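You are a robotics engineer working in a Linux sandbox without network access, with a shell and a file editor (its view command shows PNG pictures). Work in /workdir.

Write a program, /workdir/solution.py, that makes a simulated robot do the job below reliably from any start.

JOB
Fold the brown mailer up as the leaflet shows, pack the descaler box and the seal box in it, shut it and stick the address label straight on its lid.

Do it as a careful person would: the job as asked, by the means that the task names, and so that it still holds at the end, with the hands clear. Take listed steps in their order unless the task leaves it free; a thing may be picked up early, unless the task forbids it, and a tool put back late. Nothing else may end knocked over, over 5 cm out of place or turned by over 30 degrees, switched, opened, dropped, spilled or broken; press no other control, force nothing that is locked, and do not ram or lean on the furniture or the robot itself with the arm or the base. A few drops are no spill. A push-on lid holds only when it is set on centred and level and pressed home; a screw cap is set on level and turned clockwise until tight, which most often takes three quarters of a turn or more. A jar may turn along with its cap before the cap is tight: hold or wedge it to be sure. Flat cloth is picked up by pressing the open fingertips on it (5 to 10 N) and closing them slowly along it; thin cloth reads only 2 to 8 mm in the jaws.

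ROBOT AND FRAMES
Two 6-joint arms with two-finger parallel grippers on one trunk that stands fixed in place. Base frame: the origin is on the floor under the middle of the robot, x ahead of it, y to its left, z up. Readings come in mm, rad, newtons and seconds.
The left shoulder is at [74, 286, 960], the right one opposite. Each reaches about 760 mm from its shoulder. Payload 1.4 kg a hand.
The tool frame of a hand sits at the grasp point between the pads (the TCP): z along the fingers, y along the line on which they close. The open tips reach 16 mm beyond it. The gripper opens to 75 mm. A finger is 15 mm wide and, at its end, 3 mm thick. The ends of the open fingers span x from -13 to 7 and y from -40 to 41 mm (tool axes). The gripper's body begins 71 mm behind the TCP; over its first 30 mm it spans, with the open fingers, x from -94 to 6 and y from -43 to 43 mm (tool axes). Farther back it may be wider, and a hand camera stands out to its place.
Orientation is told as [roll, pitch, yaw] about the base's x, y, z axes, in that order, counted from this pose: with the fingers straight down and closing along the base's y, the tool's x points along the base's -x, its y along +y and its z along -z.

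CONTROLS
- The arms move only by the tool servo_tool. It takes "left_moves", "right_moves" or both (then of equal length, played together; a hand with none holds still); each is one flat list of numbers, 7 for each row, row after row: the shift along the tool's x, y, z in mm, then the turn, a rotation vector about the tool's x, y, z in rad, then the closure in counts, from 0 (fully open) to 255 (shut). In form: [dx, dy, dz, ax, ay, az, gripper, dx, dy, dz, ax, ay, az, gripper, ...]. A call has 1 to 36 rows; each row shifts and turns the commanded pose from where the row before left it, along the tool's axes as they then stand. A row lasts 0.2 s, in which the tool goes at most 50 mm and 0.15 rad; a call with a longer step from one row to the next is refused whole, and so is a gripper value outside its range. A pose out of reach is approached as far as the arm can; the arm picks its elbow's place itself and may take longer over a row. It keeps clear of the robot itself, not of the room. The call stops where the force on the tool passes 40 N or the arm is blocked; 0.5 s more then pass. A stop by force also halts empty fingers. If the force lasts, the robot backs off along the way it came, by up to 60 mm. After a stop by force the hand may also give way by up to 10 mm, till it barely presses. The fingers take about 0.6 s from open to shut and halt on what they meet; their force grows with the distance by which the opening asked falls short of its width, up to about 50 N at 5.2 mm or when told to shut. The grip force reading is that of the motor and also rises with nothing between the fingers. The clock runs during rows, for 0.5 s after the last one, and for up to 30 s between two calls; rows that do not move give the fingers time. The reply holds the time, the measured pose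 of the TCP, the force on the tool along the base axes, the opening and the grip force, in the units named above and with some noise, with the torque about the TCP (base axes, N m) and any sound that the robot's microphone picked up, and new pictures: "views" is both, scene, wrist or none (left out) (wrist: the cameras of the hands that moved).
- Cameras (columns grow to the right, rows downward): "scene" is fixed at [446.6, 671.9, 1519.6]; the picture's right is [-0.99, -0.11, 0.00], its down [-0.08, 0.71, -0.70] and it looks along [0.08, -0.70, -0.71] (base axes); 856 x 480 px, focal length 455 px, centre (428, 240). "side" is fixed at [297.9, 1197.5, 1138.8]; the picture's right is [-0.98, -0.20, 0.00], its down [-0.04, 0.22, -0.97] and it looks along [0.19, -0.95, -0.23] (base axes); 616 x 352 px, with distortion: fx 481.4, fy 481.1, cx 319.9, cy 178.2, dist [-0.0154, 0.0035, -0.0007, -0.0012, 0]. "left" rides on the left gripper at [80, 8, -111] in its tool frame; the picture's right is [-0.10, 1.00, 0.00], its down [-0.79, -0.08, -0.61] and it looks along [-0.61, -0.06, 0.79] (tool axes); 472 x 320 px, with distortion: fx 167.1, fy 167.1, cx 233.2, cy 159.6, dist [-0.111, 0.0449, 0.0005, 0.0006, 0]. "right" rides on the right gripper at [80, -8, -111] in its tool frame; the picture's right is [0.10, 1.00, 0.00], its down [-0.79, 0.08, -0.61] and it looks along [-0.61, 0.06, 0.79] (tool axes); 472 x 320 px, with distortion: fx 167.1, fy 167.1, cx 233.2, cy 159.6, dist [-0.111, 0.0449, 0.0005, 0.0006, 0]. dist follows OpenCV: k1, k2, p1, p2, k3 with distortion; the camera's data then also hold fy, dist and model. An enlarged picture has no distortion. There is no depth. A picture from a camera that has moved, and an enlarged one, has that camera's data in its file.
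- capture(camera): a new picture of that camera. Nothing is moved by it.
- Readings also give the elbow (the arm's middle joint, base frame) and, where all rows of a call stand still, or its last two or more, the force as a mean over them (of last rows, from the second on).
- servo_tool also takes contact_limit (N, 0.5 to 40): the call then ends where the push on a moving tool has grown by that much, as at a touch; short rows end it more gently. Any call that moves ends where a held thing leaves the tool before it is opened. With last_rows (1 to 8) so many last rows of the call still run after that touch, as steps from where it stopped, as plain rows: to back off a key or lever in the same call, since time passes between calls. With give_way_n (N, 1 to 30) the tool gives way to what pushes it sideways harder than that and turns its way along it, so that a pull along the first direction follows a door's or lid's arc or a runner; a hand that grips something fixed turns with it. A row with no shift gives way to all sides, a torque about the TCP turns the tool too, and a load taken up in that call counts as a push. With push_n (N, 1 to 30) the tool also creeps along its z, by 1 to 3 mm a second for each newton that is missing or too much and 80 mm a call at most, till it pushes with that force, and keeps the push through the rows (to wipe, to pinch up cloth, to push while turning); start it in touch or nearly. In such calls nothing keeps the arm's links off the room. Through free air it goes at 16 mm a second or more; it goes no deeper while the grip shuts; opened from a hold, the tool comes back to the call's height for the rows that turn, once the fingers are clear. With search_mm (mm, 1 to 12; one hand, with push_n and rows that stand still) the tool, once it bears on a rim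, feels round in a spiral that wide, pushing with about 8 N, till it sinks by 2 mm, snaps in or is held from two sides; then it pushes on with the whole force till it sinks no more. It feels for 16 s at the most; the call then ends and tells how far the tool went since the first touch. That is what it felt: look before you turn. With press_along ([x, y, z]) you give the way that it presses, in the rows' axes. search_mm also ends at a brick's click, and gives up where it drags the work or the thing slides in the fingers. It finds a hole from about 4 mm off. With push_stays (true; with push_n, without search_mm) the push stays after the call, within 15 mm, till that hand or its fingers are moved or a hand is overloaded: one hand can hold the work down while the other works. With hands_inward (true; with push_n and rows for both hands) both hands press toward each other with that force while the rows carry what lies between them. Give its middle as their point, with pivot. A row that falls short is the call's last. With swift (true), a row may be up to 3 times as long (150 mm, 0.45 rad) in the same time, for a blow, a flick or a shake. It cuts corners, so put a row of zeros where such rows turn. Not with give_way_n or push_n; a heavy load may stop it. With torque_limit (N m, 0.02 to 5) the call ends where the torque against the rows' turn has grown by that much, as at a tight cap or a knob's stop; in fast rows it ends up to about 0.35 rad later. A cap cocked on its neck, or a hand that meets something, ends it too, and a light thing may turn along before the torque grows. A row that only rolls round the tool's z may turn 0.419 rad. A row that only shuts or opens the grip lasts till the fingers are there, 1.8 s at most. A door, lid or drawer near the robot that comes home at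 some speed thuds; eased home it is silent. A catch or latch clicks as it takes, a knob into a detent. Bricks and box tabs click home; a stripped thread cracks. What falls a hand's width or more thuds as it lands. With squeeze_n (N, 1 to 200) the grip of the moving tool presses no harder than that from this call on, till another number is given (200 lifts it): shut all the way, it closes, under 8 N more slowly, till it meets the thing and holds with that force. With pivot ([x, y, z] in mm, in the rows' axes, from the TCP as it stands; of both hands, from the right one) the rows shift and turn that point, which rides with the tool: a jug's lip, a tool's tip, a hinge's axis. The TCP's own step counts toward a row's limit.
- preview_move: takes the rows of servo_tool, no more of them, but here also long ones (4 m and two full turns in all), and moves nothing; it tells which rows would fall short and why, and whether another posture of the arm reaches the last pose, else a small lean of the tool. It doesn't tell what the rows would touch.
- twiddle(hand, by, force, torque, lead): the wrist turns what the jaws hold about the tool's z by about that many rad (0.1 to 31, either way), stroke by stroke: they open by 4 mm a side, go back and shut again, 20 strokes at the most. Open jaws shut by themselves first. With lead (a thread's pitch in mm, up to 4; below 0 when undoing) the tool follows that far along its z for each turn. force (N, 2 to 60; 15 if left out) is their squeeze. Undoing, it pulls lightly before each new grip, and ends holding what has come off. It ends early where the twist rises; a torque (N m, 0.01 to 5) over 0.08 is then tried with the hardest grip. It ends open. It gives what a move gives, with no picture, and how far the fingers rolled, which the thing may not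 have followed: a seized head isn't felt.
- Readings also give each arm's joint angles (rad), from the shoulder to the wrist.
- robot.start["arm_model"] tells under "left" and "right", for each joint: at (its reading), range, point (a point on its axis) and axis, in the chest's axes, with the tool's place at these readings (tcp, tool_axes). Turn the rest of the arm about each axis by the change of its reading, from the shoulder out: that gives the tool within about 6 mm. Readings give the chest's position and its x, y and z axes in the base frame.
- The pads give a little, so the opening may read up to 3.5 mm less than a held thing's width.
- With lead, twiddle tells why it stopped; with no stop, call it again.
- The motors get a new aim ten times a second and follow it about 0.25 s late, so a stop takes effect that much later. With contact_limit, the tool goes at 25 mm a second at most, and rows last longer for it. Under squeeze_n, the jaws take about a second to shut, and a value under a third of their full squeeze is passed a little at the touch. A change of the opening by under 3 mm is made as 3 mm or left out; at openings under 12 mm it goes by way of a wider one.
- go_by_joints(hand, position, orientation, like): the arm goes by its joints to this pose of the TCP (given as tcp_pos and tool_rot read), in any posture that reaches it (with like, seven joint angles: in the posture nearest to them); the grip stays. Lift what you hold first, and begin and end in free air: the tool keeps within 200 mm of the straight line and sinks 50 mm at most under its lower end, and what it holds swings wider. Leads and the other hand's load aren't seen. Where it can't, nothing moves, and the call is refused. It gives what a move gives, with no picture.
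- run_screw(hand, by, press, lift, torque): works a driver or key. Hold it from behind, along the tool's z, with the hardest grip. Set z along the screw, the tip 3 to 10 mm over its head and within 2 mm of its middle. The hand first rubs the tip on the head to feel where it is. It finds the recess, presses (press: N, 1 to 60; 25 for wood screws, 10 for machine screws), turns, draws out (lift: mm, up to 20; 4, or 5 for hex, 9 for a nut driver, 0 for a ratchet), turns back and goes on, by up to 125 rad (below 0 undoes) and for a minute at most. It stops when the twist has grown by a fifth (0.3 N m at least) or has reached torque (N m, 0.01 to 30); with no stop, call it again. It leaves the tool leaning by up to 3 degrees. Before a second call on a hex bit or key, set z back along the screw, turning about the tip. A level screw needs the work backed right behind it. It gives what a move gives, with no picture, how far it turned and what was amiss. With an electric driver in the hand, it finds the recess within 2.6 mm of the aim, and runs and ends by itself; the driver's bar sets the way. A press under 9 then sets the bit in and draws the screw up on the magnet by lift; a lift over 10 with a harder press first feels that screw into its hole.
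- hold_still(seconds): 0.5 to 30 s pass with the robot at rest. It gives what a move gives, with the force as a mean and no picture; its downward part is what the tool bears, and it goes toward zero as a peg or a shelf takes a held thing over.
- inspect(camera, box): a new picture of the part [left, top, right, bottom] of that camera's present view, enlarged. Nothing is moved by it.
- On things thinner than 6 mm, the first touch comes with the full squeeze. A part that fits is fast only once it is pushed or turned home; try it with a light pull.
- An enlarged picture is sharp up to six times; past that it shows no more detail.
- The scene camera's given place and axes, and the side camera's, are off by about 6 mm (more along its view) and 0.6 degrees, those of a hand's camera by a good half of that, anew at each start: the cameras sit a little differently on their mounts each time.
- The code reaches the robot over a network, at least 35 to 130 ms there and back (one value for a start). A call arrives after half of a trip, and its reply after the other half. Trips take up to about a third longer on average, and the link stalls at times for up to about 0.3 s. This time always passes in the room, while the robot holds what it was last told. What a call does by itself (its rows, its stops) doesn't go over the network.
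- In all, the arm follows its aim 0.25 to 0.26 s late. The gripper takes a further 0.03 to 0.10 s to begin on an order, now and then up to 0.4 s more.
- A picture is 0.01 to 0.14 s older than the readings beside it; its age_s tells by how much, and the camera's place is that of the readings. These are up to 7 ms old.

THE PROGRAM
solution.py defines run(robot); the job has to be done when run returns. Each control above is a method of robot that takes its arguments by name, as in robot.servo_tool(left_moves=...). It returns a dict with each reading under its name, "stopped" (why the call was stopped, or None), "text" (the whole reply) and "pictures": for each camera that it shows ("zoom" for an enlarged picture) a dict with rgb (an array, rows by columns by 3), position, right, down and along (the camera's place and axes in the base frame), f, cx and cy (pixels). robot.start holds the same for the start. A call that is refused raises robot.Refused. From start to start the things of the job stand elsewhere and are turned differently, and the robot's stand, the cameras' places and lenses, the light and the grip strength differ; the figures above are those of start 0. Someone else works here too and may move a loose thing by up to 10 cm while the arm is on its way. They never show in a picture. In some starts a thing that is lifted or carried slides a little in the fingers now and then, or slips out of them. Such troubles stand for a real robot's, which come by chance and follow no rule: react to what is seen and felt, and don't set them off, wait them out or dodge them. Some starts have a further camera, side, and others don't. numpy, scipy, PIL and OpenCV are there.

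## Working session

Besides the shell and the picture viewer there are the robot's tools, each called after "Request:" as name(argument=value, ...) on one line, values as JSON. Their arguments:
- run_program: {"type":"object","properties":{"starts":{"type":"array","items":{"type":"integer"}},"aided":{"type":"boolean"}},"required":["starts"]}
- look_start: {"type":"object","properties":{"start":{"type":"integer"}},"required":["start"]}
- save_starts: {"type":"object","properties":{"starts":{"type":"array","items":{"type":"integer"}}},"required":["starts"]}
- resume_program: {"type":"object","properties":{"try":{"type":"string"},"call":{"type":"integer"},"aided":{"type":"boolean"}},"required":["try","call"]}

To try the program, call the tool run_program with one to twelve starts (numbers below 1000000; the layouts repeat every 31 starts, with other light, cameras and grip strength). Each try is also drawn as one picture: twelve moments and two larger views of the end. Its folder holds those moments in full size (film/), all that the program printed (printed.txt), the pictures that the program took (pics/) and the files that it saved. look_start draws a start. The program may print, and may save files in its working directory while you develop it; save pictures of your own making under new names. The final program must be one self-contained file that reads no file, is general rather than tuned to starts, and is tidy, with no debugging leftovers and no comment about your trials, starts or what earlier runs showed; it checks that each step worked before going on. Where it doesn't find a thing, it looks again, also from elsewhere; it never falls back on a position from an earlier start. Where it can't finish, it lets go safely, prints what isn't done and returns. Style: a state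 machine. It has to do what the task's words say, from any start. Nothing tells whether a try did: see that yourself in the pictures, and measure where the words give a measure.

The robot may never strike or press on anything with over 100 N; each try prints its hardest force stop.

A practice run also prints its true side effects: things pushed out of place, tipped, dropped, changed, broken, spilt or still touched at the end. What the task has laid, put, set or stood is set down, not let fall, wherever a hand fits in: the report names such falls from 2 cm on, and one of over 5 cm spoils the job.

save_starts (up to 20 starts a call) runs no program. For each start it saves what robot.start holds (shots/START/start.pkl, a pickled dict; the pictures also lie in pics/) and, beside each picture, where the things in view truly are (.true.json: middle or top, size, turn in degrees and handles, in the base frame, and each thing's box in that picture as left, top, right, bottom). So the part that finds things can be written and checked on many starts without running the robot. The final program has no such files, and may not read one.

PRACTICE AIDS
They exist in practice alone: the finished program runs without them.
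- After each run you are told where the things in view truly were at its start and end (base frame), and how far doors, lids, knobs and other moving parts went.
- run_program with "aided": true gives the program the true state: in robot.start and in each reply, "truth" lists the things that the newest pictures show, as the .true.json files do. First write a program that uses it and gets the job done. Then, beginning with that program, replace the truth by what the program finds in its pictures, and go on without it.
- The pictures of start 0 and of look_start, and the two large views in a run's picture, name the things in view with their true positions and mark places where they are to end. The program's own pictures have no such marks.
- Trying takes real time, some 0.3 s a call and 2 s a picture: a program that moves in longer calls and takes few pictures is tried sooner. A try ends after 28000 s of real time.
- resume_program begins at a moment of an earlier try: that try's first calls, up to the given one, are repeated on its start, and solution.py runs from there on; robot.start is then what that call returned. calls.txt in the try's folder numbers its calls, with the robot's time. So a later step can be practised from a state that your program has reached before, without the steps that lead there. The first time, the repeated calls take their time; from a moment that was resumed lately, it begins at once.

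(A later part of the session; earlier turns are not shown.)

```bash
cd /workdir && ls && wc -l src/*.py solution.py
```

```text
layouts.json
mock.py
mont.py
old
pics
plot.py
rect.py
runs
scan.py
shots
solution.py
src
start0
state_a.pkl
state_b.pkl
t_vis.py
truepose.json
  281 src/arms.py
  221 src/cameras.py
   67 src/dev.py
   65 src/geometry.py
   79 src/job.py
   71 src/mailer.py
  181 src/seeing.py
  191 src/skills.py
   22 solution.py
 1178 total
```

```bash
cd /workdir && cat src/geometry.py src/arms.py
```

```text
import cv2
import numpy as np
from scipy.ndimage import gaussian_filter1d, map_coordinates
from scipy.optimize import least_squares
from scipy.spatial.transform import Rotation

# ---------------------------------------------------------------- geometry (mm, N; degrees where named so)

TABLE = 740.0
X, Y, Z = np.eye(3)


def vec(*values):
    return np.array(values, float)


def unit(v):
    return np.asarray(v, float) / np.linalg.norm(v)


def rotation(vector):
    return cv2.Rodrigues(np.array(vector, float))[0]


def rotation_vector(matrix):
    return Rotation.from_matrix(matrix).as_rotvec()


def about(axis, degrees):
    return rotation(unit(axis) * np.radians(degrees))


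def polar(degrees):
    return np.cos(np.radians(degrees)), np.sin(np.radians(degrees))


def wrap(degrees, period=360.0):
    return (degrees + period / 2) % period - period / 2


def tool_axes(fingers, flat_side):
    """Axes of a hand whose fingers point one way and whose flat (camera) side faces another."""
    z = unit(fingers)
    x = unit(flat_side - z * (z @ flat_side))
    return np.column_stack([x, np.cross(z, x), z])


class Frame:
    """A place on the table: an origin, turned about the vertical by yaw degrees."""

    def __init__(self, x, y, yaw, z=TABLE):
        self.origin, self.yaw, self.axes = vec(x, y, z), float(yaw), about(Z, yaw)

    def __call__(self, *point):
        return self.origin + np.asarray(point if len(point) == 3 else point[0], float) @ self.axes.T

    def local(self, point):
        return (point - self.origin) @ self.axes

    def moved(self, dx, dy, turn):
        return Frame(self.origin[0] + dx, self.origin[1] + dy, self.yaw + turn, self.origin[2])


class Trouble(Exception):
    """A step did not go as it should."""
from geometry import *

# ---------------------------------------------------------------- the arms

SHOULDER = {"left": vec(60, 300, 960), "right": vec(60, -300, 960)}
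UPPER_ARM, FOREARM, WRIST, HAND, HAND_OFFSET, ELBOW_BEND = 264.0, 252.3, 74.0, 166.5, 43.3, 0.2402
JOINT_LOW = vec(-2.583, -1.536, 0.49, -1.536, 0.035, -2.059)
JOINT_HIGH = vec(2.583, 2.059, 3.054, 1.536, 3.107, 2.059)
SERVO_GIVE = 1e-3 / vec(80, 80, 80, 10, 10, 10)  # rad per N mm, seen in the readings
LINK_GIVE = 1e-3 * np.radians([0.05, 0.03, 0.02, 0.55, 0.8, 0.6])  # rad per N mm, not seen in them
JOINT_PLAY = np.radians([0.12, 0.03, 0, 0, 0.03, 0.05])
MOST_STRAIN = 96.0  # an aim much farther than this from the tool counts as a blocked arm
OPEN = 75.0
TIP = vec(0, 0, 16)


def arm_points(side, q):
    """Tool position and axes, and the shoulder, elbow and two wrist points, at these joint angles."""
    out = vec(np.cos(q[0]), np.sin(q[0]), 0)
    across = vec(-out[1], out[0], 0)

    def link(angle):
        return np.sin(angle) * out + np.cos(angle) * Z

    pitch = q[1] + q[2] + q[3]
    shoulder = SHOULDER[side] + 20 * out
    elbow = shoulder + UPPER_ARM * link(q[1])
    wrist = elbow + FOREARM * link(q[1] + q[2] - ELBOW_BEND)
    knuckle = wrist + WRIST * link(pitch)
    z = link(pitch) * np.sin(q[4]) - across * np.cos(q[4])
    y0 = link(pitch) * np.cos(q[4]) + across * np.sin(q[4])
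    x0 = link(pitch + np.pi / 2)
    x, y = x0 * np.cos(q[5]) + y0 * np.sin(q[5]), y0 * np.cos(q[5]) - x0 * np.sin(q[5])
    return knuckle + HAND * z + HAND_OFFSET * x, np.array([x, y, z]).T, (shoulder, elbow, wrist, knuckle)


def arm_joints(side, position, axes):
    """Joint angles that put the tool there; a pose too far away gives a straight elbow."""
    x, z = axes[:, 0], axes[:, 2]
    knuckle = position - HAND * z - HAND_OFFSET * x - SHOULDER[side]
    heading = np.arctan2(knuckle[1], knuckle[0])
    out = vec(np.cos(heading), np.sin(heading), 0)
    across = vec(-out[1], out[0], 0)
    pitch = np.arctan2(z @ out, z[2]) % (2 * np.pi)
    swing = np.arccos(np.clip(-z @ across, -1, 1))
    r, h = knuckle @ out - 20 - WRIST * np.sin(pitch), knuckle[2] - WRIST * np.cos(pitch)
    elbow = np.arccos(np.clip((r * r + h * h - UPPER_ARM**2 - FOREARM**2) / (2 * UPPER_ARM * FOREARM), -1, 1))
    lift = np.arctan2(r, h) - np.arctan2(FOREARM * np.sin(elbow), UPPER_ARM + FOREARM * np.cos(elbow))
    x0 = np.cos(pitch) * out - np.sin(pitch) * Z
    y0 = (np.sin(pitch) * out + np.cos(pitch) * Z) * np.cos(swing) + across * np.sin(swing)
    return vec(heading, lift, elbow + ELBOW_BEND, pitch - lift - elbow - ELBOW_BEND, swing, np.arctan2(x @ y0, x @ x0))


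def joint_room(q):
    return min((q - JOINT_LOW).min(), (JOINT_HIGH - q).min())


def jacobian(side, q, at):
    """Motion (shift over turn) of a point of the tool for each joint."""
    position, axes, (shoulder, elbow, wrist, knuckle) = arm_points(side, q)
    across = vec(-np.sin(q[0]), np.cos(q[0]), 0)
    spin = np.array([Z, across, across, across, np.cross(knuckle - wrist, across) / WRIST, axes[:, 2]])
    levers = position + axes @ at - np.array([SHOULDER[side], shoulder, elbow, wrist, knuckle, knuckle])
    return np.vstack([np.cross(spin, levers).T, spin.T])


def sag(side, q):
    """How far the hand's weight bends the wrist."""
    return LINK_GIVE * vec(0, 0, 0, 1, 1, 0) * jacobian(side, q, vec(-30, 0, -120))[2] * -8.8


def arm_spheres(side, q, gap):
    """Rows of x, y, z, radius that cover an arm."""
    position, axes, (shoulder, elbow, wrist, knuckle) = arm_points(side, q)
    back = np.cross(knuckle - wrist, vec(-np.sin(q[0]), np.cos(q[0]), 0)) / WRIST
    rods = [(shoulder, elbow, 42, 7), (elbow, wrist, 40, 8), (wrist, knuckle, 34, 3),
            (knuckle + 25 * back, knuckle + 60 * back, 32, 2), (wrist + 25 * back, wrist + 55 * back, 28, 2)]
    hand = [((-43, 0, -180), (-43, 0, -100), 30, 4), ((0, 0, -118), (70, 0, -118), 12, 4), ((87, 0, -118),) * 2 + (22, 1)]
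    hand += [((-82, y, -78), (-8, y, -78), 17, 4) for y in (-28, 0, 28)]
    for s in (-1, 1):
        y = s * gap / 2
        hand += [((-88, y + s * 13, -58), (-6, y + s * 13, -58), 15, 5), ((-50, y + s * 9, -40), (-4, y + s * 9, -36), 12, 3),
                 ((-22, y + s * 6, -16), (-2, y + s * 6, -16), 10, 2), ((-6, y + s * 3, -2), (0, y + s, 10), 8, 2)]
    rods += [(position + axes @ a, position + axes @ b, r, n) for a, b, r, n in hand]
    return np.vstack([np.c_[np.linspace(a, b, n), np.full(n, r)] for a, b, r, n in rods])


def gap_between(a, b):
    return (np.linalg.norm(a[:, None, :3] - b[None, :, :3], axis=2) - a[:, None, 3] - b[None, :, 3]).min()


def gap_to_trunk(spheres):
    s = spheres[5:]
    return (np.hypot(np.maximum(s[:, 0] - 178, 0), np.maximum(abs(s[:, 2] - 850) - 50, 0)) - s[:, 3]).min()


class Goal:
    """Where a point of the tool is to be, how the tool is turned, its opening, and the force it exerts there."""

    def __init__(self, point, axes, gap=0.0, at=TIP, force=(0, 0, 0)):
        self.point, self.axes, self.gap = np.array(point, float), axes, float(gap)
        self.at, self.force = np.array(at, float), np.array(force, float)

    @property
    def position(self):
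        return self.point - self.axes @ self.at

    def but(self, **changes):
        return Goal(**{**vars(self), **changes})

    def shifted(self, shift, **changes):
        return self.but(point=self.point + shift, **changes)

    def held_at(self, at):
        return self.but(point=self.position + self.axes @ at, at=at)

    def turned(self, centre, turn, **changes):
        return self.but(point=centre + turn @ (self.point - centre), axes=turn @ self.axes).but(**changes)

    def toward(self, other, t):
        start = self.held_at(other.at)
        return other.but(point=start.point + t * (other.point - start.point), force=start.force + t * (other.force - start.force),
                         axes=start.axes @ rotation(t * rotation_vector(start.axes.T @ other.axes)))


class Arm:
    """One arm: its readings, its present aim, and how its true pose differs from the read one."""

    def __init__(self, side, reply):
        self.side = side
        self.errors = np.zeros(17)  # joint zeros, shift and tilt of the shoulder, shift and turn of the camera
        self.read(reply)
        self.resync()

    def read(self, reply):
        axes = Rotation.from_euler("xyz", reply[self.side + "_tool_rot"]).as_matrix() * [-1, 1, -1]
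        self.joints = arm_joints(self.side, vec(*reply[self.side + "_tcp_pos"]), axes)
        self.gap = reply[self.side + "_finger_gap"]

    def resync(self):
        self.aim, self.trim = self.joints.copy(), np.zeros(6)
        self.goal = Goal(*self.pose(), gap=getattr(self, "goal", self).gap, at=np.zeros(3))

    def bent(self, joints):
        strain = self.aim - joints
        return joints + sag(self.side, joints) - strain * LINK_GIVE / SERVO_GIVE - JOINT_PLAY * np.tanh(strain / 0.003)

    def pose_at(self, bent, errors):
        position, axes, _ = arm_points(self.side, bent + errors[:6])
        tilt, base = rotation([*errors[9:11], 0]), SHOULDER[self.side]
        return base + errors[6:9] + tilt @ (position - base), tilt @ axes

    def pose(self):
        return self.pose_at(self.bent(self.joints), self.errors)

    def point(self, at=TIP):
        position, axes = self.pose()
        return position + axes @ at

    def joints_for(self, goal):
        tilt, base = rotation([*self.errors[9:11], 0]), SHOULDER[self.side]
        q = arm_joints(self.side, base + (goal.position - base - self.errors[6:9]) @ tilt, tilt.T @ goal.axes) - self.errors[:6]
        return q - sag(self.side, q)

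    def aim_for(self, goal):
        q = self.joints_for(goal)
        lever = jacobian(self.side, q, goal.at)[:3]
        torques = goal.force @ lever
        strain = np.linalg.norm(lever @ (SERVO_GIVE * torques))
        return q + (SERVO_GIVE + LINK_GIVE) * torques * MOST_STRAIN / max(strain, MOST_STRAIN) + self.trim

    def goal_at(self, joints, **rest):
        return Goal(*self.pose_at(joints + sag(self.side, joints), self.errors), at=np.zeros(3), **rest)

    def reaches(self, goal, room=0.05):
        return joint_room(self.joints_for(goal)) > room

    def push(self):
        """The force that the tool exerts, reckoned from how far the joints stay behind their aim."""
        weight = 1 / vec(1, 1.5, 1.5, 0.25, 0.15, 0.15)
        lever = jacobian(self.side, self.joints, self.goal.at)[:3].T
        return np.linalg.lstsq(lever * weight[:, None], (self.aim - self.joints) / SERVO_GIVE * weight, rcond=None)[0]

    def miss(self, pressed=()):
        """Shift and turn from the true pose to the goal, without the shift along the directions pressed."""
        position, axes = self.pose()
        shift = self.goal.point - position - axes @ self.goal.at
        for direction in pressed:
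            shift -= unit(direction) * (shift @ unit(direction))
        return np.r_[shift, rotation_vector(self.goal.axes @ axes.T)]

    def correct(self, pressed=(), gain=1.0):
        change = np.linalg.solve(jacobian(self.side, self.joints, self.goal.at), self.miss(pressed))
        limit = vec(0.04, 0.04, 0.05, 0.15, 0.15, 0.1)
        self.trim = np.clip(self.trim + gain * change, -limit, limit)


class Hands:
    """Moves both arms, in true coordinates."""

    def __init__(self, robot):
        self.robot, self.heard = robot, ""
        self.arms = {side: Arm(side, robot.start) for side in SHOULDER}

    def __getitem__(self, side):
        return self.arms[side]

    def take(self, reply):
        for arm in self.arms.values():
            arm.read(reply)
        self.heard += reply["text"]
        return reply

    def move(self, speed=150.0, turn=35.0, dwell=0, options=None, **paths):
        """Each hand named goes straight from goal to goal; speed in mm and turn in degrees a second."""
        paths = {side: path if isinstance(path, list) else [path] for side, path in paths.items()}
        steps = {side: [] for side in paths}
        last = {side: self[side].goal for side in paths}
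        for k in range(max(map(len, paths.values()))):
            goals = {side: path[min(k, len(path) - 1)] for side, path in paths.items()}
            seconds = 0.01
            for side, goal in goals.items():
                a, b = (arm_points(side, self[side].aim_for(g)) for g in (last[side], goal))
                seconds = max(seconds, np.linalg.norm(a[0] - b[0]) / speed,
                              np.degrees(np.linalg.norm(rotation_vector(a[1].T @ b[1]))) / turn)
            count = int(np.ceil(seconds / 0.2))
            for side, goal in goals.items():
                steps[side] += [last[side].toward(goal, (i + 1) / count) for i in range(count)]
            last = goals
        self.play({side: goals + goals[-1:] * dwell for side, goals in steps.items()}, options or {})

    def play(self, steps, options):
        rows = []
        aims = {side: self[side].aim for side in steps}
        for goals in (dict(zip(steps, row)) for row in zip(*steps.values())):
            targets = {side: self[side].aim_for(goal) for side, goal in goals.items()}
            legs = {}
            for side in steps:
                if joint_room(targets[side]) < 0:
                    raise Trouble(f"the {side} hand cannot reach {goals[side].point.round()}")
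                (p0, r0, _), (p1, r1, _) = arm_points(side, aims[side]), arm_points(side, targets[side])
                legs[side] = (p1 - p0) @ r0, rotation_vector(r0.T @ r1)
            count = int(max(max(np.linalg.norm(shift) / 49, np.linalg.norm(turn) / 0.148) for shift, turn in legs.values())) + 1
            for i in range(count):
                rows.append({side: ([*(shift @ rotation(turn * i / count) / count), *(turn / count),
                                     round(255 * (1 - np.clip(goals[side].gap / OPEN, 0, 1)))],
                                    aims[side] + (targets[side] - aims[side]) * (i + 1) / count, goals[side])
                             for side, (shift, turn) in legs.items()})
                rows[-1]["whole"] = i == count - 1
            aims = targets
        while rows:
            size = max(i for i, row in enumerate(rows[:36]) if row["whole"]) + 1
            batch, rows = rows[:size], rows[size:]
            moves = {side + "_moves": [float(v) for row in batch for v in row[side][0]] for side in steps}
            reply = self.take(self.robot.servo_tool(views="none", **moves, **options))
            for side in steps:
                _, self[side].aim, self[side].goal = batch[-1][side]
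            short = [key for key in reply if "out of reach" in key]
            if reply["stopped"] or short:
                for side in steps:
                    self[side].resync()
                raise Trouble(f"a move was cut short: {reply['stopped'] or reply[short[0]]}")

    def settle(self, side, pressed=(), within=0.7, tries=4):
        """Corrects the aim until the hand is at its goal, other than along the directions it presses."""
        arm = self[side]
        for _ in range(tries):
            miss = arm.miss(pressed)
            if np.linalg.norm(miss[:3]) < within and np.linalg.norm(miss[3:]) < 0.02:
                break
            arm.correct(pressed)
            self.move(dwell=1, **{side: arm.goal})

    def track(self, side, goals, pressed=(), speed=60.0):
        """Follows the goals one by one, correcting the aim on the way."""
        for goal in goals:
            self.move(speed=speed, **{side: goal})
            self[side].correct(pressed(goal) if callable(pressed) else pressed, gain=0.6)

    def wait(self, seconds=0.5):
        self.take(self.robot.hold_still(seconds=seconds))
```

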